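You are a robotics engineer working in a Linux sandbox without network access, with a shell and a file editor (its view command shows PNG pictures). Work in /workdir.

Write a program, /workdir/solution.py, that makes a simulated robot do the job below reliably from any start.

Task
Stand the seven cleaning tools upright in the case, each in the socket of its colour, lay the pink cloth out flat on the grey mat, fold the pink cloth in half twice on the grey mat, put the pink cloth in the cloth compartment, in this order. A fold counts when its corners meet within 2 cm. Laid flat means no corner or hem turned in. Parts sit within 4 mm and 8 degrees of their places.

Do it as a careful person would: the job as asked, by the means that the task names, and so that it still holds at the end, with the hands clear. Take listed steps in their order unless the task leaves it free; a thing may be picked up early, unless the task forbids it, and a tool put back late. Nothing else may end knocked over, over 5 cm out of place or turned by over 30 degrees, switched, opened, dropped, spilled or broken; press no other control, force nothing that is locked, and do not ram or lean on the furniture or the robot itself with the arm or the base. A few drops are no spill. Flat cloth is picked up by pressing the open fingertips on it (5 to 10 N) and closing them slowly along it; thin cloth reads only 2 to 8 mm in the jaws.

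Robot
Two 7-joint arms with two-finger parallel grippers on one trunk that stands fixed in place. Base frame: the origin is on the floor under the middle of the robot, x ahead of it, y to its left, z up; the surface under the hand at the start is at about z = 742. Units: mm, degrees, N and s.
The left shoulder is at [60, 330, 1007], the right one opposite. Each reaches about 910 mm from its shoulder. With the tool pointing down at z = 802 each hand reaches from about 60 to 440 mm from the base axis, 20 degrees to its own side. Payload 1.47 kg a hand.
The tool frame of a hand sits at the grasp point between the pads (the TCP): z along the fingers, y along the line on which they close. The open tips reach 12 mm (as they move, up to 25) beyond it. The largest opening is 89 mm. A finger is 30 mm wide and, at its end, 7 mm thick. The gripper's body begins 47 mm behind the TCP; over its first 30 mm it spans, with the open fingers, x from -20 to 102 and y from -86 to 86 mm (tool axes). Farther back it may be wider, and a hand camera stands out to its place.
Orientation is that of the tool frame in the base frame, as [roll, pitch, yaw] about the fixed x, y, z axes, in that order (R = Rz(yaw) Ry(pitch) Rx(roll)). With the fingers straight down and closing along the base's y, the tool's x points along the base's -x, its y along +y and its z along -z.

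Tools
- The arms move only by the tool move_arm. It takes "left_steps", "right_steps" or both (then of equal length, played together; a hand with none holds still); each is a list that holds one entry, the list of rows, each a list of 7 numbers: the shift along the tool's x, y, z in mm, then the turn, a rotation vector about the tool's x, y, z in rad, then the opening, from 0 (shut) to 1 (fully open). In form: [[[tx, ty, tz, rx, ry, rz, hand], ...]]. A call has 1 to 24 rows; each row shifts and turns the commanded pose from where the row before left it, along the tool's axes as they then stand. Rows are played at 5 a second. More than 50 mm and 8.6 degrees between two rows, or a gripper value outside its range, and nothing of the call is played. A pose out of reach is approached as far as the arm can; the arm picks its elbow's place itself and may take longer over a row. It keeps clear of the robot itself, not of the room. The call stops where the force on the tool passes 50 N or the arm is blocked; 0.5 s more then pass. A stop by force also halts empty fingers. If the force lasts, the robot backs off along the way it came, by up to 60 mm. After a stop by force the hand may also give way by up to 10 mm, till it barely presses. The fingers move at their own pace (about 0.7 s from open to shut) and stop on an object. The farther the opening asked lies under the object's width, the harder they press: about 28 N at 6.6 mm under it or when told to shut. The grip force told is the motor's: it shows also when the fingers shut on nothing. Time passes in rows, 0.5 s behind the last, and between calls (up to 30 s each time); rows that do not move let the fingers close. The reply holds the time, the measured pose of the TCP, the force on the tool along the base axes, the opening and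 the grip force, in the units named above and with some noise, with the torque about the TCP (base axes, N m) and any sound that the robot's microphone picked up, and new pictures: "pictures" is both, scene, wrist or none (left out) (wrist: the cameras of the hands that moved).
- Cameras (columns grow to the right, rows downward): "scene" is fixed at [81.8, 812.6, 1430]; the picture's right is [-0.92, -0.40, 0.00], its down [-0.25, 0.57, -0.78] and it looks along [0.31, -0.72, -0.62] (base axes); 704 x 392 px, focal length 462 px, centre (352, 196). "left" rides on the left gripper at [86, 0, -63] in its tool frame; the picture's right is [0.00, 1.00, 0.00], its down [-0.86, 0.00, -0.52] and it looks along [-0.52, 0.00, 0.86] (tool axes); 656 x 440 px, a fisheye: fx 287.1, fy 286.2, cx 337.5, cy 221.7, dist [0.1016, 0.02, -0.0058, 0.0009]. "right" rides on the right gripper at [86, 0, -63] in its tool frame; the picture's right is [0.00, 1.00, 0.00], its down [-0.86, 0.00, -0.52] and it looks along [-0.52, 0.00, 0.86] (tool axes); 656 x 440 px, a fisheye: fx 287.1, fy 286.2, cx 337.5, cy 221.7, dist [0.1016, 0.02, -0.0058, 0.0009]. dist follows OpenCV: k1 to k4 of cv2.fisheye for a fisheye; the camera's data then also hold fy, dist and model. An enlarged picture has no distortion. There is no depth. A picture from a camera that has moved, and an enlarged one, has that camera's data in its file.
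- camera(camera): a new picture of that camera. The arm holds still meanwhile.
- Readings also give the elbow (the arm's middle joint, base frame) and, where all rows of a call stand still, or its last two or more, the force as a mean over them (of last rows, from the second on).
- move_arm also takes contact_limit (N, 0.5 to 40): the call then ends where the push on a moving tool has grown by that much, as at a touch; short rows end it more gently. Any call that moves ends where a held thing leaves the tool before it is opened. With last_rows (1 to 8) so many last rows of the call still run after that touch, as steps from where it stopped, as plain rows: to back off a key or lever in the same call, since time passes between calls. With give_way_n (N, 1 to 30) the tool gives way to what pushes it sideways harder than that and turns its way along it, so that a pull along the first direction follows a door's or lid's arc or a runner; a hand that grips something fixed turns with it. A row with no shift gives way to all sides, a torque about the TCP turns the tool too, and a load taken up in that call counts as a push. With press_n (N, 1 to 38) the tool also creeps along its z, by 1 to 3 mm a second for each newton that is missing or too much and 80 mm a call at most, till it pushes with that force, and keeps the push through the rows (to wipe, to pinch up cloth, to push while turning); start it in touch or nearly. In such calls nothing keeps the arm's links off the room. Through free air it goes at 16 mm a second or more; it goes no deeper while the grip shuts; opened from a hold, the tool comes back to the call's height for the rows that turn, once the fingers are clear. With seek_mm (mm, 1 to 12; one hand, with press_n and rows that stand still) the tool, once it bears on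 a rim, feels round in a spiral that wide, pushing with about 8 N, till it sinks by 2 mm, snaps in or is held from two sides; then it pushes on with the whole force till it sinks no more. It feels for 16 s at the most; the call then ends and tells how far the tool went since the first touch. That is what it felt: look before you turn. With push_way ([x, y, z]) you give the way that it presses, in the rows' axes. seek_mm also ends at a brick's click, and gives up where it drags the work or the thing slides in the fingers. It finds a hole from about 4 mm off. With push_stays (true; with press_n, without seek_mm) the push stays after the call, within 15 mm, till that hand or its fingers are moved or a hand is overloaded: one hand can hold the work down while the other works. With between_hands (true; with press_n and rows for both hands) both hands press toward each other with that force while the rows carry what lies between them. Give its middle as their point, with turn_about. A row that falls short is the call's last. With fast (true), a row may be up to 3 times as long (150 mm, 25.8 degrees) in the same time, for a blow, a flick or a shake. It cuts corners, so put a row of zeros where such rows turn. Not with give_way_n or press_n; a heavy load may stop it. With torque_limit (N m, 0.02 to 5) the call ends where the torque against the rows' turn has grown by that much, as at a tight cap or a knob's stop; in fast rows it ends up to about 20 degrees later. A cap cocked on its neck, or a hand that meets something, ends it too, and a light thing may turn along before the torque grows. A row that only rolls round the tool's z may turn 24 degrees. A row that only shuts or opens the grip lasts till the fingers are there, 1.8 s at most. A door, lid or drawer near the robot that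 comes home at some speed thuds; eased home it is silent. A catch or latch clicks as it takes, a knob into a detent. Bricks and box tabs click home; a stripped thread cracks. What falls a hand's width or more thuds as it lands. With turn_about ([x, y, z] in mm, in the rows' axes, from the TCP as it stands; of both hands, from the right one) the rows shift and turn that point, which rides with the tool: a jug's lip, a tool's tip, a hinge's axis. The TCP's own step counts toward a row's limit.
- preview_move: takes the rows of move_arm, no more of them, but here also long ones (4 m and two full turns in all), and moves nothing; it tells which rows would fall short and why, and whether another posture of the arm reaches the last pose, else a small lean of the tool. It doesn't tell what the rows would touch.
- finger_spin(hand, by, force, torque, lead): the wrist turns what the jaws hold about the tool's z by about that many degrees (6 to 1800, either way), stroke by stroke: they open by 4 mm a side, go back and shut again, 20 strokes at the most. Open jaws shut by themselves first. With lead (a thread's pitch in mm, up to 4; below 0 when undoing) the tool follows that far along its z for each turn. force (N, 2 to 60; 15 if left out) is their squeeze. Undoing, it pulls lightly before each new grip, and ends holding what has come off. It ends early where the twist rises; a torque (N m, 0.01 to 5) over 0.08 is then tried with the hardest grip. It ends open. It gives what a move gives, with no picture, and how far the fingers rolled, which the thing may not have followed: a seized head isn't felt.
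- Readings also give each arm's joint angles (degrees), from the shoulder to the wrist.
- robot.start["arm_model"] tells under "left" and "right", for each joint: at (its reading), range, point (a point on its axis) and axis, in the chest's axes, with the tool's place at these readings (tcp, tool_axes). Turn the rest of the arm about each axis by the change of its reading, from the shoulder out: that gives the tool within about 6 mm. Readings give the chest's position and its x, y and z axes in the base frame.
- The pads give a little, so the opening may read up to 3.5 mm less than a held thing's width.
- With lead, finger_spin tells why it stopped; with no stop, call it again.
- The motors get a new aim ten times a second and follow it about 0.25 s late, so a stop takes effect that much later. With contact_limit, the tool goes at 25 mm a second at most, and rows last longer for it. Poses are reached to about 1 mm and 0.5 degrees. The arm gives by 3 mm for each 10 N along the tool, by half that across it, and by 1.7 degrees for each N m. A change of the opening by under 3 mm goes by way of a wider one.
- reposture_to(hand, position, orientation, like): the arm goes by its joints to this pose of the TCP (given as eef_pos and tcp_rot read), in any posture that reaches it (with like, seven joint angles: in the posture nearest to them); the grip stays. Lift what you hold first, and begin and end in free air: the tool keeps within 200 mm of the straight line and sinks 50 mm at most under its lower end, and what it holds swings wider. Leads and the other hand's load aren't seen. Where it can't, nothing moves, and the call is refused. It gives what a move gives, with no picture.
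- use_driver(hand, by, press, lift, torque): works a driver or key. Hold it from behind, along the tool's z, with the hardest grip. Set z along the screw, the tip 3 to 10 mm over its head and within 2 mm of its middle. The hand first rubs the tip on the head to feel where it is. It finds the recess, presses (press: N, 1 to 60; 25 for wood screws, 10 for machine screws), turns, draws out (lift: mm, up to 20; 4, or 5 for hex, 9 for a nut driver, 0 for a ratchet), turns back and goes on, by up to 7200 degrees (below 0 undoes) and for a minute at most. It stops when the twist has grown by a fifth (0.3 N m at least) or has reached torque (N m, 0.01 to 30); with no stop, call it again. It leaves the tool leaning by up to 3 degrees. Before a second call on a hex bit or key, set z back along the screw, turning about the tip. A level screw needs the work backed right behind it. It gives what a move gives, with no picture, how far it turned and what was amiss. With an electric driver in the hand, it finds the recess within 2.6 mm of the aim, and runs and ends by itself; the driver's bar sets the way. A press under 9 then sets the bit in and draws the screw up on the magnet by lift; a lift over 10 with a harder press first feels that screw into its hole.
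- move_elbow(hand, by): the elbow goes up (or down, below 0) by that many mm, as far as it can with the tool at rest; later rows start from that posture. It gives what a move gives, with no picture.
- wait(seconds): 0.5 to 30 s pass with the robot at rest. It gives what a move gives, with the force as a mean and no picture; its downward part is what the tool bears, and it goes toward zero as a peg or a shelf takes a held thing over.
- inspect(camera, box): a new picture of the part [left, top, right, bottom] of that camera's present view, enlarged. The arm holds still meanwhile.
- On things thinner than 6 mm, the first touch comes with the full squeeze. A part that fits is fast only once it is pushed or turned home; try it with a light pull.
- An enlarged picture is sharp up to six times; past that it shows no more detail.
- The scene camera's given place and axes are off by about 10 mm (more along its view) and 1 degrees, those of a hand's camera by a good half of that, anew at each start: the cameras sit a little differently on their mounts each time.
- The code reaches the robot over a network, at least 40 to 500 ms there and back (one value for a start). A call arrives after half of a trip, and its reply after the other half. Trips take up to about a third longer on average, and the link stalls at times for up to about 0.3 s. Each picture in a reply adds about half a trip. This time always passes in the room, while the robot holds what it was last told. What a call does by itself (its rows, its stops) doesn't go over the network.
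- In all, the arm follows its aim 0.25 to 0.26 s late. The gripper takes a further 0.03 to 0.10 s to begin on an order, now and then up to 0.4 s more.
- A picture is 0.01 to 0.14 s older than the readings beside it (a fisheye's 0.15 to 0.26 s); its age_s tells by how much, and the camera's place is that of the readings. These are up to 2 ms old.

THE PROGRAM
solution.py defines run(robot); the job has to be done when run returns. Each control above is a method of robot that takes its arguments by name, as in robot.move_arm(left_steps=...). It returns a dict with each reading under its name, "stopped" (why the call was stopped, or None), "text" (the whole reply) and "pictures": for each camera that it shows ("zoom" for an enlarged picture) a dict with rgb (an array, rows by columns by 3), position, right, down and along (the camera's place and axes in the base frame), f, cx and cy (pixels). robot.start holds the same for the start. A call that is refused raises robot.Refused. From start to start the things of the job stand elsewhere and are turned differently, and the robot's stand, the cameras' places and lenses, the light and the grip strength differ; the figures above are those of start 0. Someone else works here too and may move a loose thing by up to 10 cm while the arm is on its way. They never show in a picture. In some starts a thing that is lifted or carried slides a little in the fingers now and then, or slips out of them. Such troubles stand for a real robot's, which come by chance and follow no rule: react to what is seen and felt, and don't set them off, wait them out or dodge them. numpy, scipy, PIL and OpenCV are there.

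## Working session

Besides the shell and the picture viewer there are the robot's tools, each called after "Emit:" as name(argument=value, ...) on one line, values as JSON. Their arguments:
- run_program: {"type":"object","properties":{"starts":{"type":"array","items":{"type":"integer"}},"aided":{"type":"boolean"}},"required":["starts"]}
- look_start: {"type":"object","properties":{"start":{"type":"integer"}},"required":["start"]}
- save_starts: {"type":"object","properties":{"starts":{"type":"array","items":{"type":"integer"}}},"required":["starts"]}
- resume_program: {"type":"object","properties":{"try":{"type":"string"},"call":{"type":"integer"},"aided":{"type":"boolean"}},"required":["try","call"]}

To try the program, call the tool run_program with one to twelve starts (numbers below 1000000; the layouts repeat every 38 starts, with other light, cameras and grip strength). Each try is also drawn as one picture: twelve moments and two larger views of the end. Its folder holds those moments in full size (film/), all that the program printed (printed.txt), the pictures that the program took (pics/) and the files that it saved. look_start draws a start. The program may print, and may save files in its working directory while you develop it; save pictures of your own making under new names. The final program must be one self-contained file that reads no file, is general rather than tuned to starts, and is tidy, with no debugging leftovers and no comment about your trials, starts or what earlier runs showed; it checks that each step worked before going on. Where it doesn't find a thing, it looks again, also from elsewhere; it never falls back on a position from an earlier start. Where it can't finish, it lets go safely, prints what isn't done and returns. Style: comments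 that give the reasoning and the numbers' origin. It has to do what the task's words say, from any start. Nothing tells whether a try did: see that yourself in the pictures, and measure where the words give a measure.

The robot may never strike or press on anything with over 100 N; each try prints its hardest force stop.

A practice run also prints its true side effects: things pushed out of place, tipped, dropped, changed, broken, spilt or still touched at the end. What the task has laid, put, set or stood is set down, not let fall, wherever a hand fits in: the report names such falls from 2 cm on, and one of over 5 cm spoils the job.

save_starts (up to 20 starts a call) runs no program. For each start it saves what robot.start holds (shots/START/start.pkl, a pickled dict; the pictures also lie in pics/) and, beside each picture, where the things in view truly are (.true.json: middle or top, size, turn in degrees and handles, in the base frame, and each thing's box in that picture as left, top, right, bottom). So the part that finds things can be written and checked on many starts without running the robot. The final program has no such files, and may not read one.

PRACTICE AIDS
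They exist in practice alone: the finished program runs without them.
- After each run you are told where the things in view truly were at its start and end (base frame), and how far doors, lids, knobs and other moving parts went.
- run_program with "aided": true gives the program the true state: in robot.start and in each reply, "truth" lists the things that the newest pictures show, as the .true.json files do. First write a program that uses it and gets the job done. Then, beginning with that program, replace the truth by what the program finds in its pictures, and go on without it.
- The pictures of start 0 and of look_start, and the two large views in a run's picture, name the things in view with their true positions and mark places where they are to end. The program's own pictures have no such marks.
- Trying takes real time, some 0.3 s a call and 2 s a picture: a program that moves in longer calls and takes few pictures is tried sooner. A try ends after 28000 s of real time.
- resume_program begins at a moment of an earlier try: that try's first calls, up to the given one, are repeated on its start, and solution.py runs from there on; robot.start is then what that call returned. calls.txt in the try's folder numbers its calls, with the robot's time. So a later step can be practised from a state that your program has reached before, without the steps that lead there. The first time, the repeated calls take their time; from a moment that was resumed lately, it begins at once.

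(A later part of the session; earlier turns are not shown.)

```bash
cd /workdir; cat src/50_clothsee.py src/55_handling.py
```

```text
# ------------------------------------------------------------------------------------------
# Seeing the cloth
# ------------------------------------------------------------------------------------------
OUTLINE_PITCH = 0.5


def pinkness(view):
    """Above 0 on the cloth. Red exceeds green there by a fifth of their sum or more, in light
    and in shade; unlike on the red and the purple tool, blue lies between the two."""
    red, green, blue = cv2.split(cv2.GaussianBlur(view.rgb, (0, 0), 0.7))
    excess = red - green
    return np.minimum.reduce([excess - 0.13 * (red + green) - 3,
                              4 * (blue - green - 0.06 * excess), 2 * (red - blue) + 0.3 * excess])


@dataclass
class Corner:
    """A sharp, jutting point of the cloth's outline."""
    along: float            # how far round the outline it is
    at: np.ndarray
    sides: np.ndarray       # unit vectors away from the point, forward and back along the outline
    runs: np.ndarray        # how far the outline keeps about straight along each of them
    blunt: float            # how far the outline stays behind the point where the sides meet
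    height: float

    @property
    def promise(self):
        """From 0 to 1: how much this looks like one of the cloth's own corners, lying free.
        Those are sharp and square with straight hems, where a fold is rounded and raised."""
        angle = np.degrees(np.arccos(np.clip(self.sides[0] @ self.sides[1], -1, 1)))
        return (np.exp(-((angle - 88) / 25) ** 2 - (self.blunt / 1.6) ** 2 - (self.height / 8) ** 2)
                * np.sqrt(np.prod(np.clip(self.runs / 45, 0, 1))))


class Outline:
    """The cloth's outline, anticlockwise, as it falls on the level z that the cloth lies on."""

    def __init__(self, points, z=MAT_Z):
        self.points, self.z = points, z
        self.heights = np.zeros(len(points))
        self.share = cv2.contourArea(points.astype(np.float32)) / CLOTH_SIZE ** 2
        self.middle = (points.min(axis=0) + points.max(axis=0)) / 2

    @classmethod
    def seen(cls, view, middle, half, z=MAT_Z):
        """The outline of the largest pink patch within half of middle, or None."""
        pitch = max(OUTLINE_PITCH, half / 600)
        grid = level_grid(middle, half, z, pitch)
        pink = view.resample(pinkness(view), grid) > 0
        contours, _ = cv2.findContours(pink.astype(np.uint8), cv2.RETR_EXTERNAL, cv2.CHAIN_APPROX_NONE)
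        contour = max(contours, key=cv2.contourArea, default=None)
        if contour is None or cv2.contourArea(contour) * pitch ** 2 < 0.05 * CLOTH_SIZE ** 2:
            return None
        if cv2.contourArea(contour, oriented=True) < 0:
            contour = contour[::-1]
        points = gaussian_filter1d(grid[contour[:, 0, 1], contour[:, 0, 0], :2], 1.0, axis=0, mode="wrap")
        way = np.r_[0, np.cumsum(length(np.diff(points, axis=0)))]
        even = np.arange(0, way[-1], OUTLINE_PITCH)
        return cls(np.stack([np.interp(even, way, column) for column in points.T], axis=1), z)

    def grown(self, margin):
        """The outline's points, that much further out, on its level."""
        forward = unit(np.roll(self.points, -6, axis=0) - np.roll(self.points, 6, axis=0))
        return at_height(self.points + margin * forward[:, ::-1] * [1, -1], self.z)

    def measure_heights(self, view, others):
        """Each point of the outline lies somewhere on its ray in the view that it came from:
        no lower than where that ray first runs over pink in all the other views."""
        levels = np.arange(0.0, 41.0, 2.0)
        feet = self.grown(-1.5)
        rays = (view.position - feet) / (view.position[2] - self.z)
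        points = feet + levels[:, None, None] * rays
        pink = np.all([(other.sample(pinkness(other), points) > 0) | ~other.shows(points) for other in others], axis=0)
        pink[-1] = True
        self.heights = levels[np.argmax(pink, axis=0)]

    def still_in(self, view):
        """Whether all the pink in a later view can belong to a cloth within this outline."""
        grid = level_grid(self.middle, 260, self.z, 4.0)
        pink = grid[view.resample(pinkness(view), grid) > 0]
        polygon = self.points[::8].astype(np.float32)
        # A heap is up to 60 mm high, so each ray is followed that far up.
        rays = (view.position - pink) / (view.position[2] - self.z)
        within = [any(cv2.pointPolygonTest(polygon, tuple((foot + height * ray)[:2]), True) > -8
                      for height in (0, 20, 40, 60)) for foot, ray in zip(pink[::7], rays[::7])]
        return len(within) > 10 and np.mean(within) > 0.93

    def _indices(self, along, start, stop):
        steps = (along + np.arange(start, stop, np.sign(stop - start) * OUTLINE_PITCH)) / OUTLINE_PITCH
        return np.rint(steps).astype(int) % len(self.points)

    def _stretch(self, along, start, stop):
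        """The outline from start to stop mm beyond a point on it (negative: before it)."""
        return self.points[self._indices(along, start, stop)]

    @cached_property
    def corners(self):
        reach = int(5 / OUTLINE_PITCH)
        chords = (np.roll(self.points, -reach, axis=0) - self.points) @ [1, 1j]
        bend = np.degrees(np.angle(chords * np.roll(chords, reach).conj()))
        corners = []
        for index in np.flatnonzero((bend > 35) & (bend == maximum_filter1d(bend, 2 * reach, mode="wrap"))):
            along, anchors, sides, runs = index * OUTLINE_PITCH, [], [], []
            for way in (1, -1):
                near, far = self._stretch(along, 2.5 * way, 10 * way), self._stretch(along, 2.5 * way, 330 * way)
                side = unit(near[-4:].mean(axis=0) - near[:4].mean(axis=0))
                # A hem may curve gently; it has ended where it has swerved by 30 degrees.
                swerved = unit(far[reach:] - far[:-reach]) @ side < np.cos(np.radians(30))
                anchors.append(near.mean(axis=0))
                sides.append(side)
                runs.append(5 + OUTLINE_PITCH * np.argmax(np.r_[swerved, True]))
            meet = anchors[0] + sides[0] * np.linalg.lstsq(np.c_[sides[0], -sides[1]], anchors[1] - anchors[0], rcond=None)[0][0]
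            corners.append(Corner(along, self.points[index], np.array(sides), np.array(runs),
                                  length(self._stretch(along, -4, 4) - meet).min(),
                                  np.percentile(self.heights[self._indices(along, -14, 14)], 70)))
        return sorted(corners, key=lambda corner: -corner.promise)

    def edge(self, along):
        """The frame at a point of the outline whose x points inward, and how unfit the edge is
        there to be pinched: 0 where it is straight and on the ground, 1 where that is doubtful."""
        piece = self._stretch(along, -22, 22)
        frame = Frame(piece[22:-22].mean(axis=0), bearing(piece[-1] - piece[0]) + 90)
        return frame, np.ptp(frame.to_local(piece)[:, 0]) / 10 + self.heights[self._indices(along, -22, 22)].mean() / 12

    def hems(self):
        """(corner, way, length, other corner or None) for each straight stretch of the outline
        that leaves a likely corner, forward (way 1) or back (-1)."""
        corners = [corner for corner in self.corners if corner.promise > 0.2]
        for corner, way in itertools.product(corners, (1, -1)):
            offsets = self._stretch(corner.along, 0, 320 * way)[4::4] - corner.at
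            # Row k holds how far the points up to k lie from the chord to point k.
            astray = np.tril(np.abs(unit(offsets) @ (offsets[:, ::-1] * [1, -1]).T)).max(axis=1)
            straight = offsets[:np.flatnonzero(astray < 10)[-1] + 1]
            end = np.argmax(straight @ unit(straight[-1]) - 0.5 * np.arange(len(straight)))
            other = next((other for other in corners if length(other.at - corner.at - straight[end]) < 12), None)
            yield corner, way, (way * (other.along - corner.along)) % (len(self.points) * OUTLINE_PITCH) if other else 2.0 * end, other

    @cached_property
    def quad(self):
        """The four corners, anticlockwise, in which lines along the sides of a flat or folded
        cloth meet."""
        box = cv2.boxPoints(cv2.minAreaRect(self.points.astype(np.float32)))
        quad = box[np.argsort([bearing(point - box.mean(axis=0)) for point in box])].astype(float)
        for _ in range(2):
            normals, distances = [], []
            for start, end in zip(quad, np.roll(quad, -1, axis=0)):
                side = Frame((start + end) / 2, bearing(end - start))
                along, inward = side.to_local(self.points).T
                near = (np.abs(along) < 0.4 * length(end - start)) & (inward < side.to_local(self.middle)[1] / 2)
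                slope, offset = np.polyfit(along[near], inward[near], 1) if near.sum() > 20 else (0, 0)
                normals.append(toward(side.turn + np.degrees(np.arctan(slope)) + 90))
                distances.append(normals[-1] @ side.to_base((0, offset)))
            quad = np.array([np.linalg.solve([normals[k - 1], normals[k]], [distances[k - 1], distances[k]])
                             for k in range(4)])
        return quad

    @property
    def sides(self):
        """The lengths of the quad's sides; side k runs from its corner k to the next."""
        return length(np.roll(self.quad, -1, axis=0) - self.quad)

    @property
    def missing(self):
        """How far the cloth stays behind each corner of the quad."""
        return cKDTree(self.points).query(self.quad)[0]

    def mid_side(self, k):
        """The frame on the outline half way along a side of the quad, its x pointing across."""
        middles = (self.quad + np.roll(self.quad, -1, axis=0)) / 2
        frame = Frame(middles[k % 4], bearing(middles[(k + 2) % 4] - middles[k % 4]))
        inward, along = frame.to_local(self.points).T
        near = (np.abs(along) < 22) & (inward < self.sides.min() / 2)
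        return Frame(frame.to_base((inward[near].mean(), 0)), frame.turn)


# ------------------------------------------------------------------------------------------
# Pinching cloth up, carrying it and laying it down
# ------------------------------------------------------------------------------------------
PINCH_GAP = 40.0
PRESS = 8.0         # N
THINNEST = 0.7      # the fingers read under 0.3 mm on nothing and over 1 mm on cloth


def together(poses, rise=0.0, **options):
    """One leg of a move for several hands; a hand whose pose is None stays where it is."""
    return {hand: hand.to(pose and pose + rise * UP, **options)[hand] for hand, pose in poses.items()}


def arm_clearance(poses, gap):
    """The room between the two hands and wrists (55 mm in radius) at these poses."""
    shapes = []
    for hand, pose in poses.items():
        back = pose.to_local(hand.shoulder)
        wrist = pose.to_base(at_height(WRIST_ASIDE * unit(back[:2]), -WRIST_BACK))
        forearm = wrist + 200 * unit(hand.shoulder + 200 * UP - wrist)
        links = np.r_[np.linspace(pose.to_base(-WRIST_BACK * UP), wrist, 4), np.linspace(wrist, forearm, 8)]
        shapes.append([(pose.to_base(hand_points(hand, gap)[::3]), 0), (links, 55)])
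    return min(cKDTree(a).query(b)[0].min() - radius_a - radius_b
               for (a, radius_a), (b, radius_b) in itertools.product(*shapes))


def pleat_poses(edge, tilts):
    """(cost, pose) for the ways to pinch a pleat into an edge, closing along it. Tilted inward,
    the fingers stand on their outer corners, just within the edge; otherwise on the inner ones."""
    for (rank, tilt), side in itertools.product(enumerate(tilts), (1, -1)):
        corner, inside = (-15, 6) if tilt > 0 else (15, 26 + tilt / 3)
        yield rank, Pose.putting(np.array([side * corner, 0, finger_reach(PINCH_GAP)]),
                                 at_height(edge.to_base((inside, 0)), MAT_Z),
                                 edge.turn + 90 - 90 * side, tilt * toward(edge.turn))


@dataclass(frozen=True)
class Hold:
    """The hands' poses on the cloth, with a frame between them whose x points to where the
    cloth is to trail from them."""
    frame: Frame
    poses: dict

    def moved(self, frame):
        """The same hold in another frame, which it gets to by the shorter turn."""
        frame = Frame(frame.middle, wrap(frame.turn, self.frame.turn))
        return Hold(frame, {hand: pose.moved_with(self.frame, frame) for hand, pose in self.poses.items()})

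    def at(self, frame, back=0.0, height=0.0, lean=0.0):
        """The poses when the hold is back short of another frame and that much higher, with
        the fingers leaning toward the trailing cloth as nearly as the arms allow."""
        poses = {}
        for hand, pose in self.moved(frame).poses.items():
            tip = pose.to_base(TIP) + at_height(back * toward(frame.turn), height)
            # One hand alone can turn the other way round instead.
            if len(self.poses) > 1 and abs(pose.yaw - hand.heading(tip)) > WRIST_TURN:
                raise Setback(f"the {hand.name} wrist can't turn that far")
            poses[hand] = hand.tip_pose(tip, pose.yaw, pose.lean + lean * toward(frame.turn))
        return poses

    @property
    def present(self):
        """Where the frame of a one-handed hold has been taken to by now."""
        (hand, pose), = self.poses.items()
        start, now = (Frame(each.to_base(TIP)[:2], each.yaw) for each in (pose, hand.pose))
        return Frame(now.to_base(start.to_local(self.frame.middle)), self.frame.turn + now.turn - start.turn)

    @property
    def width(self):
        return length(np.subtract(*(pose.to_base(TIP)[:2] for pose in self.poses.values())))

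    def widened(self, by):
        """The same hold with each hand that much further from the middle."""
        middle = np.mean([pose.to_base(TIP) for pose in self.poses.values()], axis=0)
        return Hold(self.frame, {hand: pose + by * unit(at_height(pose.to_base(TIP) - middle, 0))
                                 for hand, pose in self.poses.items()})


class Handler:
    """The motions that all work on the cloth is made of."""

    def __init__(self, site):
        self.site, self.rig = site, site.rig

    # -------------------------------------------------------------------------- planning
    def crowding(self, poses, gap=0.0):
        """0 where the hands have ample room at these poses, and infinite where they have none."""
        for hand, pose in poses.items():
            if (not hand.reaches(pose) or abs(wrap(pose.yaw - hand.heading(pose.tcp))) > WRIST_TURN - 14
                    or self.site.clearance((pose + 6 * UP).to_base(hand_points(hand, gap))) < 5):
                return np.inf
        room = arm_clearance(poses, gap) if len(poses) > 1 else np.inf
        return max(40 - room, 0) / 10 if room > 15 else np.inf

    def pinches(self, options, gap=PINCH_GAP):
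        """(cost, poses) for the combinations of each hand's options that there is room for."""
        usable = [[(cost, hand, Pose(pose.tcp, wrap(pose.yaw, hand.heading(pose.tcp)), pose.lean)) for cost, pose in choices
                   if hand.reaches(pose + 50 * UP) and self.crowding({hand: pose}, gap) == 0][:6]
                  for hand, choices in options.items()]
        for combination in itertools.product(*usable):
            poses = {hand: pose for _, hand, pose in combination}
            cost = self.crowding(poses, gap) + sum(cost + (wrap(pose.yaw - hand.heading(pose.tcp)) / 170) ** 4
                                                   for cost, hand, pose in combination)
            if cost < np.inf:
                yield cost, poses

    def place(self, turn, shape, stations):
        """The cost and the best frame with that turn for laying down a shape: well within the
        mat, and with each hand's stations (given in that frame too) in its easy reach."""
        mat, turned = self.site.mat, Frame(np.zeros(2), turn)
        middles = level_grid(mat.middle, 190, 0, 5).reshape(-1, 1, 3)[..., :2]
        on_mat = mat.to_local(middles + turned.to_base(shape))
        rim = MAT_SIZE / 2 - np.abs(on_mat)
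        cost = ((np.maximum(35 - rim, 0) / 25) ** 2 + (np.maximum(15 - rim, 0) / 4) ** 2).sum(axis=(1, 2))
        cost += length(on_mat.mean(axis=1)) / 300
        for hand, points in stations.items():
            distance = length(middles + turned.to_base(points) - hand.shoulder[:2])
            cost += ((np.maximum(distance - 660, 0) / 50) ** 2 + (np.maximum(310 - distance, 0) / 25) ** 2).sum(axis=1)
        return cost.min(), Frame(middles[np.argmin(cost), 0], turn)

    def choose(self, plans, path):
        """Of several (cost, hold, goal) the best one, counting the room along the path too."""
        best = np.inf, None, None
        for cost, hold, goal in sorted(plans, key=lambda plan: plan[0]):
            if cost >= best[0]:
                break
            try:
                cost += max(self.crowding(hold.at(goal, *station)) for station in (path[0], *path[-2:]))
            except Setback:
                continue
            best = min(best, (cost, hold, goal), key=lambda plan: plan[0])
        return best

    # -------------------------------------------------------------------------- moving
    def holding(self, hand):
        return hand.asked_gap < 1 and hand.gap > THINNEST

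    def check_hold(self, hands):
        if not all(self.holding(hand) for hand in hands):
            raise Slipped("the cloth is not between the fingers")

    def hover(self, hold, outline, gap=PINCH_GAP):
        """Brings the open hands over their places and makes sure that the cloth is still there."""
        hands = [hand for hand in self.rig.hands if hand in hold.poses and not self.holding(hand)]
        for hand in self.rig.hands:
            if hand not in hold.poses and not self.holding(hand):
                self.rig.rest(hand)
        # The hand that is over the mat goes first, and each comes in from its own side.
        for hand in sorted(hands, key=lambda hand: length(hand.tip[:2] - outline.middle)):
            self.site.travel(hand, hold.widened(15).at(hold.frame, height=70)[hand], gap)
        self.rig.settle()
        if not outline.still_in(hands[-1].look()):
            raise Setback("the cloth is no longer where it was")
        return {hand: hold.poses[hand] for hand in hands}

    def press(self, poses, force):
        self.rig.move(together(poses, 30, stride=20), together(poses, 15, stride=15))
        self.rig.move(together(poses, 5, stride=10))
        self.rig.move(together(dict.fromkeys(poses), rows=5), press_n=force)

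    def pinch(self, poses, ends=None, force=PRESS):
        """Presses the open fingers on the cloth and closes them, while they slide to the poses
        in ends, if given. A pressing arm creeps outward by 0.45 mm per N, which is taken out."""
        rig = self.rig
        self.press(poses, force)
        closed = {hand: hand.pose + ((ends or poses)[hand].tcp - pose.tcp)
                  + at_height(-0.45 * force * toward(hand.heading(pose.tcp)), 0) for hand, pose in poses.items()}
        rig.move(together(closed, gap=0, rows=8), together(dict.fromkeys(poses), rows=2), press_n=force)
        closed = {hand: hand.pose for hand in poses}
        rig.move(together(closed, 10, stride=5), together(closed, 30, stride=15))
        self.check_hold(poses)

    def hoist(self, hold, goal, back, height, over):
        """Lifts the cloth till it hangs, moving over it by that much so as not to drag it, and
        takes it to where laying it down begins."""
        start, end = hold.frame.to_base((over, 0)), goal.to_base((back, 0))
        frames = [Frame(start + share * (end - start), hold.frame.turn + share * (goal.turn - hold.frame.turn))
                  for share in np.linspace(0, 1, 6 if len(hold.poses) > 1 else 2)]
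        self.rig.move(together(hold.at(hold.frame, over / 2, height / 2), stride=25),
                      *(together(hold.at(frame, 0, height), stride=25) for frame in frames))
        self.check_hold(hold.poses)

    def stretch(self, hold, goal, back, height):
        """Moves the hands apart till the cloth between them is taut, and eases it a little."""
        if not self.rig.move(together(hold.widened(45).at(goal, back, height), stride=4), contact_limit=2):
            raise Slipped("the cloth did not come taut")
        taut = Hold(goal, {hand: hand.pose for hand in hold.poses})
        hold = hold.widened((taut.width - hold.width - 4) / 2)
        self.rig.move(together(hold.at(goal, back, height)))
        return hold

    def lay(self, hold, goal, path):
        """Lets the cloth come to rest, then draws it down along the path."""
        rig = self.rig
        rig.move(together(hold.at(goal, *path[0]), stride=25), together(dict.fromkeys(hold.poses), rows=3))
        rig.move(*(together(hold.at(goal, *station), stride=np.clip(before[1] / 8, 10, 25))
                   for before, station in zip(path, path[1:])))
        self.check_hold(hold.poses)

    def release(self, hands):
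        """Opens the fingers a little and draws them back along their own length."""
        poses = {hand: hand.pose for hand in hands}
        drawn = {hand: hand.raised(pose + -28 * pose.axes[:, 2], 6) for hand, pose in poses.items()}
        self.rig.move(together(poses, 6, gap=20, rows=3), together(drawn, stride=10),
                      together({hand: hand.raised(pose, 90) for hand, pose in drawn.items()}))
```

```bash
cd /workdir; cat src/60_cloth.py
```

```text
# ------------------------------------------------------------------------------------------
# Spreading, folding and stowing the cloth
# ------------------------------------------------------------------------------------------
# A pinch leaves a crease. From this far off a corner on, the cloth's weight flattens it again;
# nearer, the corner would stay turned up.
OFF_CORNER = 45.0
ANY_TILT = (0, 12, -10, 22, -20, 32, -30)
# Ways of laying hanging cloth down, as (distance from the end, height, lean). The hands go
# further than the cloth is long, so that its end is dragged a little and can't tuck under.
STRIP_PATH = ((420, 370, 0), (310, 325, 0), (170, 225, 0), (0, 150, 0))
TRIANGLE_PATH = ((300, 230, 0), (215, 180, 0), (100, 110, 0), (25, 45, 15), (0, 15, 25))
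SHEET_PATH = ((290, 235, 0), (215, 190, 0), (100, 115, 0), (25, 50, -10), (-8, 28, -20), (0, 10, -15))
FOLD_PATH = ((145, 140, 0), (125, 120, 0), (75, 85, 0), (15, 25, 25), (0, 10, 35))
PACKET_PATH = ((105, 150, 0), (105, 120, 0), (65, 85, 0), (15, 30, 0), (0, 12, 0))


def rectangle(near, far, half):
    return np.array([(near, -half), (far, -half), (far, half), (near, half)], float)


SHEET = rectangle(-85, CLOTH_SIZE - 85, HALF)   # where the cloth ends up, from the hands' line
SHEET_TURNS = range(-15, 16, 5)     # more would not fit on the mat


class Folder(Handler):
    """The steps of the work on the cloth."""

    def look(self, hand=None, heights=True):
        """The cloth's outline from above, with its heights from three more views."""
        rig, site, hand = self.rig, self.site, hand or self.rig.right
        if not self.holding(rig.other(hand)):
            rig.rest(rig.other(hand))
        rig.move(hand.to(hand.view_pose(at_height(site.mat.middle, MAT_Z), 420, above=18), OPEN))
        rig.settle()
        outline = Outline.seen(hand.look(), site.mat.middle, 450)
        if outline is None:
            raise Setback("the cloth was not found")
        view = hand.look_closely(outline.grown(12))
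        outline = Outline.seen(view, outline.middle, 240)
        if heights:
            others = []
            for slant, aside in ((28, 0), (-12, 26), (-12, -26)):
                rig.move(hand.to(hand.view_pose(at_height(outline.middle, MAT_Z), 380, slant, above=18, aside=aside)))
                rig.settle()
                others.append(hand.look_closely(outline.grown(20)))
            outline.measure_heights(view, others)
        return outline

    def pair_holds(self, edges, tilts, sides=(1, -1)):
        """(cost, hold) for the ways in which the two hands can pinch pleats into two edges.
        The cloth is to trail to the left (side 1) or the right (-1) of the line between them."""
        middle, line = (edges[0].middle + edges[1].middle) / 2, bearing(edges[1].middle - edges[0].middle)
        ahead = np.mean([hand.heading(middle) for hand in self.rig.hands])
        hands = self.rig.hands[::-1] if wrap(line - ahead) > 0 else self.rig.hands
        for cost, poses in self.pinches({hand: pleat_poses(edge, tilts) for hand, edge in zip(hands, edges)}):
            for side in sides:
                yield cost, Hold(Frame(middle, line + 90 * side), poses)

    def plans(self, holds, turns, shape, path):
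        """(cost, hold, goal) for laying each hold down with each turn that leaves the arms
        uncrossed."""
        places = {}
        for (cost, hold), turn in itertools.product(holds, turns):
            tips = {hand: hold.frame.to_local(pose.to_base(TIP)) for hand, pose in hold.poses.items()}
            key = turn, *((hand, tip[1] > -1) for hand, tip in tips.items())
            if len(tips) > 1 and tips[self.rig.left][1] * np.cos(np.radians(turn)) <= 0:
                continue
            if key not in places:
                places[key] = self.place(turn, shape, {
                    hand: [tip, tip + (0.85 * path[0][0], 0)]
                    for hand, tip in tips.items()})
            strain, goal = places[key]
            yield cost + strain, hold, Frame(goal.middle, wrap(turn, hold.frame.turn))

    # -------------------------------------------------------------------------- spreading
    def draw_out(self, hold, twist):
        """Lifts the cloth by the right hand and drags its lower end into the left one's reach."""
        left, right = self.rig.hands
        hold = Hold(Frame(hold.present.middle, hold.present.turn + twist), hold.moved(hold.present).poses)
        plans = []
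        for turn in range(50, 151, 10):
            cost, goal = self.place(turn, [(80, 0), (200, -60), (200, 60), (370, 0)],
                                    {right: [(0, 0), (360, 0)], left: [(200, -50), (200, 50)]})
            plans.append((cost + abs(turn - 100) / 100, hold, goal))
        _, hold, goal = self.choose(plans, STRIP_PATH)
        if hold is None:
            raise Setback("there is no room to draw the cloth out")
        self.hoist(hold, goal, *STRIP_PATH[0][:2], over=80)
        self.lay(hold, goal, STRIP_PATH)
        return goal

    def far_edges(self, strip, anyhow):
        """Looks at the free end of a strip, which is the corner opposite to the right hand's,
        for places beside that corner."""
        hand, end = self.rig.left, strip.to_base((220, 0))
        self.rig.move(hand.to(hand.view_pose(at_height(end, MAT_Z), 300, 10), OPEN))
        self.rig.settle()
        view = hand.look_closely(at_height(strip.to_base(rectangle(60, 340, 130)), MAT_Z))
        outline = Outline.seen(view, end, 200)
        if outline is None:
            raise Slipped("the cloth is not where it was laid")
        options, furthest = [], strip.to_local(outline.points)[:, 0].max()
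        for corner, way in itertools.product(outline.corners, (1, -1)):
            edge, doubt = outline.edge(corner.along + way * OFF_CORNER)
            if strip.to_local(corner.at)[0] > furthest - 15 and (anyhow or corner.promise > 0.4 and doubt < 0.7):
                options.append((doubt - corner.promise, edge))
        log('far', [(round(c.promise, 2), strip.to_local(c.at), c.runs) for c in outline.corners if strip.to_local(c.at)[0] > furthest - 30], [round(o[0], 2) for o in options[:4]])
        return outline, [edge for _, edge in sorted(options, key=lambda option: option[0])]

    def apex_edges(self):
        """Looks for the free corner at the other end of the hem that begins by the right hand,
        and for the place beside it on its other hem."""
        outline, edges = self.look(self.rig.left, heights=False), []
        for corner in outline.corners:
            offset = self.rig.right.tip[:2] - corner.at
            facing = corner.sides @ unit(offset)
            edge, doubt = outline.edge(corner.along + (1, -1)[np.argmin(facing)] * OFF_CORNER)
            if corner.promise > 0.2: log('apex', corner.promise, length(offset), facing, doubt)
            if corner.promise > 0.3 and abs(length(offset) - CLOTH_SIZE + 15) < 30 and facing.max() > 0.9 and doubt < 0.7:
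                edges.append(edge)
        return outline, edges

    def join(self, anchor, outline, edges, side, width, turns, shape, path):
        """The left hand joins the right one on one of these edges, and they lay the cloth down,
        trailing toward the robot (side 1) or away from it (-1). Returns hold and goal, or None."""
        left, right = self.rig.hands
        for edge in edges:
            frame = Frame((edge.middle + right.tip[:2]) / 2, bearing(edge.middle - right.tip[:2]) + 90 * side)
            for _, poses in sorted(self.pinches({right: [(0, right.pose)], left: pleat_poses(edge, ANY_TILT)}),
                                   key=lambda option: option[0]):
                # Each hand will stand upright and turn its pleat to run toward the other.
                slack = Hold(frame, {hand: Pose.putting(TIP, at_height(pose.to_base(TIP), MAT_Z),
                                                        pose.yaw + wrap(frame.turn + 90 * side * hand.side - pleat.turn))
                                     for (hand, pose), pleat in zip(poses.items(), (anchor.present, edge))})
                holds = [(0, slack.widened((width - slack.width) / 2))]
                _, hold, goal = self.choose(self.plans(holds, np.add(turns, 90 + 90 * side), shape, path), path)
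                if hold:
                    self.pinch(self.hover(Hold(frame, poses), outline))
                    return self.lay_taut(hold, goal, path), goal
        return None

    def lay_taut(self, hold, goal, path):
        back, height = path[1][0], path[0][1]
        slack = hold.widened((length(self.rig.left.tip - self.rig.right.tip) - hold.width) / 2 - 6)
        self.hoist(slack, goal, back, height, over=HALF / 2)
        hold = self.stretch(hold, goal, back, height)
        self.lay(hold, goal, path)
        return hold

    def unpinch(self, hold, goal):
        """Undoes the pinches, opening the fingers while they press, and draws the cloth taut."""
        rig = self.rig
        rig.move(together(hold.at(goal, 0, 5), stride=6))
        rig.move(together(dict.fromkeys(hold.poses), rows=3), press_n=5)
        ends = {hand: hand.pose + at_height(-(PINCH_GAP / 2 + 20) * toward(goal.turn), 0) for hand in hold.poses}
        rig.move(together(Hold(goal, ends).widened(2).poses, gap=PINCH_GAP + 6, rows=10), press_n=5)
        ends = {hand: hand.pose for hand in hold.poses}
        rig.move(together(ends, 20, stride=10), together({hand: hand.raised(pose, 100) for hand, pose in ends.items()}))

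    def anchors(self, outline):
        """(edge, way) for the first hand, the best first: beside a free corner, which lies back
        along the outline (way 1) or ahead (-1); else away from any corner."""
        options = []
        for corner, way in itertools.product(outline.corners[:4], (1, -1)):
            edge, doubt = outline.edge(corner.along + way * OFF_CORNER)
            options.append((doubt - 2 * corner.promise + max(OFF_CORNER - corner.runs[int(way < 0)], 0) / 30 - way / 5, edge, way))
        for along in np.arange(0, len(outline.points) * OUTLINE_PITCH, 15):
            options.append((*outline.edge(along)[::-1], 1))
        return [(edge, way) for _, edge, way in sorted(options, key=lambda option: option[0])
                if all(length(corner.at - edge.middle) > OFF_CORNER - 8 for corner in outline.corners if corner.promise > 0.4)]

    def open_up(self, outline):
        """Gets from any heap to a hold on two opposite hems, and lays the cloth out from that."""
        left, right = self.rig.hands
        for edge, way in self.anchors(outline):
            options = list(self.pinches({right: pleat_poses(edge, ANY_TILT)}))
            if options:
                anchor = Hold(edge, min(options, key=lambda option: option[0])[1])
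                break
        else:
            raise Setback("no edge of the cloth can be reached")
        self.pinch(self.hover(anchor, outline))
        for attempt, twist in enumerate((0, 60, -60, 0, 60, -60)):
            seen = self.far_edges(self.draw_out(anchor, twist), attempt >= 3)
            if self.join(anchor, *seen, way, 300, way * np.arange(-40, 21, 10), [(0, -150), (0, 150), (200, 0)], TRIANGLE_PATH):
                self.release([left])
                laid = self.join(anchor, *self.apex_edges(), -way, 245, SHEET_TURNS, SHEET, SHEET_PATH)
                if laid:
                    return self.unpinch(*laid)
            self.rig.rest(left)
        raise Setback("the second hand found no place on the cloth")

    def lay_by_end(self, outline):
        """Lays the cloth out anew from two free corners with a whole hem between them, held
        beside them on their other hems. Tells whether there were such corners."""
        plans = []
        for corner, way, size, other in outline.hems():
            if other and way > 0 and abs(size - CLOTH_SIZE) < 20:
                edges, doubts = zip(outline.edge(corner.along - OFF_CORNER), outline.edge(other.along + OFF_CORNER))
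                turns = [turn + back for turn in SHEET_TURNS for back in (0, 180)]
                cost, hold, goal = self.choose(self.plans(self.pair_holds(edges, ANY_TILT, (1,)), turns, SHEET, SHEET_PATH), SHEET_PATH)
                log('end', corner.at, size, doubts, corner.promise, other.promise, cost)
                if hold and max(doubts) < 1:
                    plans.append((sum(doubts) - corner.promise - other.promise + cost / 10, hold, goal))
        if not plans:
            return False
        _, hold, goal = min(plans, key=lambda plan: plan[0])
        self.pinch(self.hover(hold, outline))
        self.unpinch(self.lay_taut(hold, goal, SHEET_PATH), goal)
        return True

    def is_flat(self, outline):
        log('flat?', outline.share, outline.sides, outline.missing, outline.heights.max())
        return outline.share > 0.95 and np.all(np.abs(outline.sides - CLOTH_SIZE) < 10) and outline.missing.max() < 9

    def spread(self):
        """Works on the cloth until it lies flat on the mat, and returns its outline."""
        for _ in range(6):
            outline = self.look()
            if self.is_flat(outline):
                return outline
            if not self.lay_by_end(outline):
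                self.open_up(outline)
        raise Setback("the cloth would not lie flat")

    # -------------------------------------------------------------------------- folding
    def second_fold_plan(self, spine, hems):
        holds = self.pair_holds((spine, hems), (12, 20, 28))
        turns = range(0, 360, 15)
        return self.choose(self.plans(holds, turns, rectangle(-12, HALF, HALF / 2), FOLD_PATH), FOLD_PATH)

    def fold_once(self, outline):
        """Lifts the cloth by the middles of two hems, so that its halves hang side by side, and
        lays it down turned, such that the arms can get at its long sides next."""
        holds = [option for k in (0, 1) for option in self.pair_holds((outline.mid_side(k), outline.mid_side(k + 2)), ANY_TILT)]
        plans, afterward = [], {}
        turns = [turn + quarter for turn in range(20, 71, 10) for quarter in range(0, 360, 90)]
        for cost, hold, goal in self.plans(holds, turns, rectangle(-12, HALF - 12, HALF), FOLD_PATH):
            key = round(goal.turn) % 360
            if key not in afterward:
                edges = Frame(goal.to_base((-12, 0)), goal.turn), Frame(goal.to_base((HALF - 12, 0)), goal.turn + 180)
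                afterward[key] = min((cost for cost, _ in self.pair_holds(edges, (12, 20, 28))), default=np.inf)
            plans.append((cost + 2 * afterward[key], hold, goal))
        cost, hold, goal = self.choose(plans, FOLD_PATH)
        if hold is None:
            raise Setback("there is no room for the first fold")
        log('fold1', cost, hold.frame.turn, goal.turn, [length(p.lean) for p in hold.poses.values()])
        self.pinch(self.hover(hold, outline))
        self.hoist(hold, goal, *FOLD_PATH[0][:2], over=0)
        self.lay(hold, goal, FOLD_PATH)
        self.release(hold.poses)
        return goal.turn

    def fold_again(self, outline, trail):
        rig = self.rig
        spine = max(range(4), key=lambda k: np.cos(np.radians(outline.mid_side(k).turn - trail)))
        hems = outline.mid_side(spine + 2)
        cost, hold, goal = self.second_fold_plan(outline.mid_side(spine), hems)
        if hold is None:
            raise Setback("there is no room for the second fold")
        log('fold2', cost, hold.frame.turn, goal.turn, [length(p.lean) for p in hold.poses.values()])
        poses = self.hover(hold, outline)
        # The fingers take only the layer that they touch, so the upper hem is first pushed back
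        # to bare the lower one; the pleat in that then lifts both.
        hand = min(poses, key=lambda hand: length(poses[hand].tcp[:2] - hems.middle))
        self.press({hand: poses[hand] + at_height(14 * toward(hems.turn), 0)}, 4)
        rig.move(hand.to(hand.pose + at_height(17 * toward(hems.turn), 0), stride=3), hand.to(), press_n=4)
        rig.move(hand.to(hand.pose + 30 * UP, stride=10))
        self.pinch(poses)
        self.hoist(hold, goal, *FOLD_PATH[0][:2], over=0)
        self.lay(hold, goal, FOLD_PATH)
        self.release(hold.poses)
        return goal.turn

    def let_go(self):
        """Lowers what the hands hold to the mat, lets go of it and takes them clear."""
        rig = self.rig
        hands = [hand for hand in rig.hands if self.holding(hand)]
        for hand in rig.hands:
            if hand not in hands:
                rig.move(hand.to(gap=max(hand.asked_gap, 20)))
                rig.rest(hand)
        if hands:
            middle = np.mean([hand.tip for hand in hands], axis=0)
            shift = at_height(self.site.mat.middle - middle[:2], 0) * (middle[2] > MAT_Z + 100)
            rig.move(*(together({hand: hand.tip_pose(at_height(hand.tip + shift, z), hand.pose.yaw, hand.pose.lean)
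                                 for hand in hands}, stride=20) for z in (middle[2], MAT_Z + 25)))
            self.release(hands)
        for hand in hands:
            rig.rest(hand)
```

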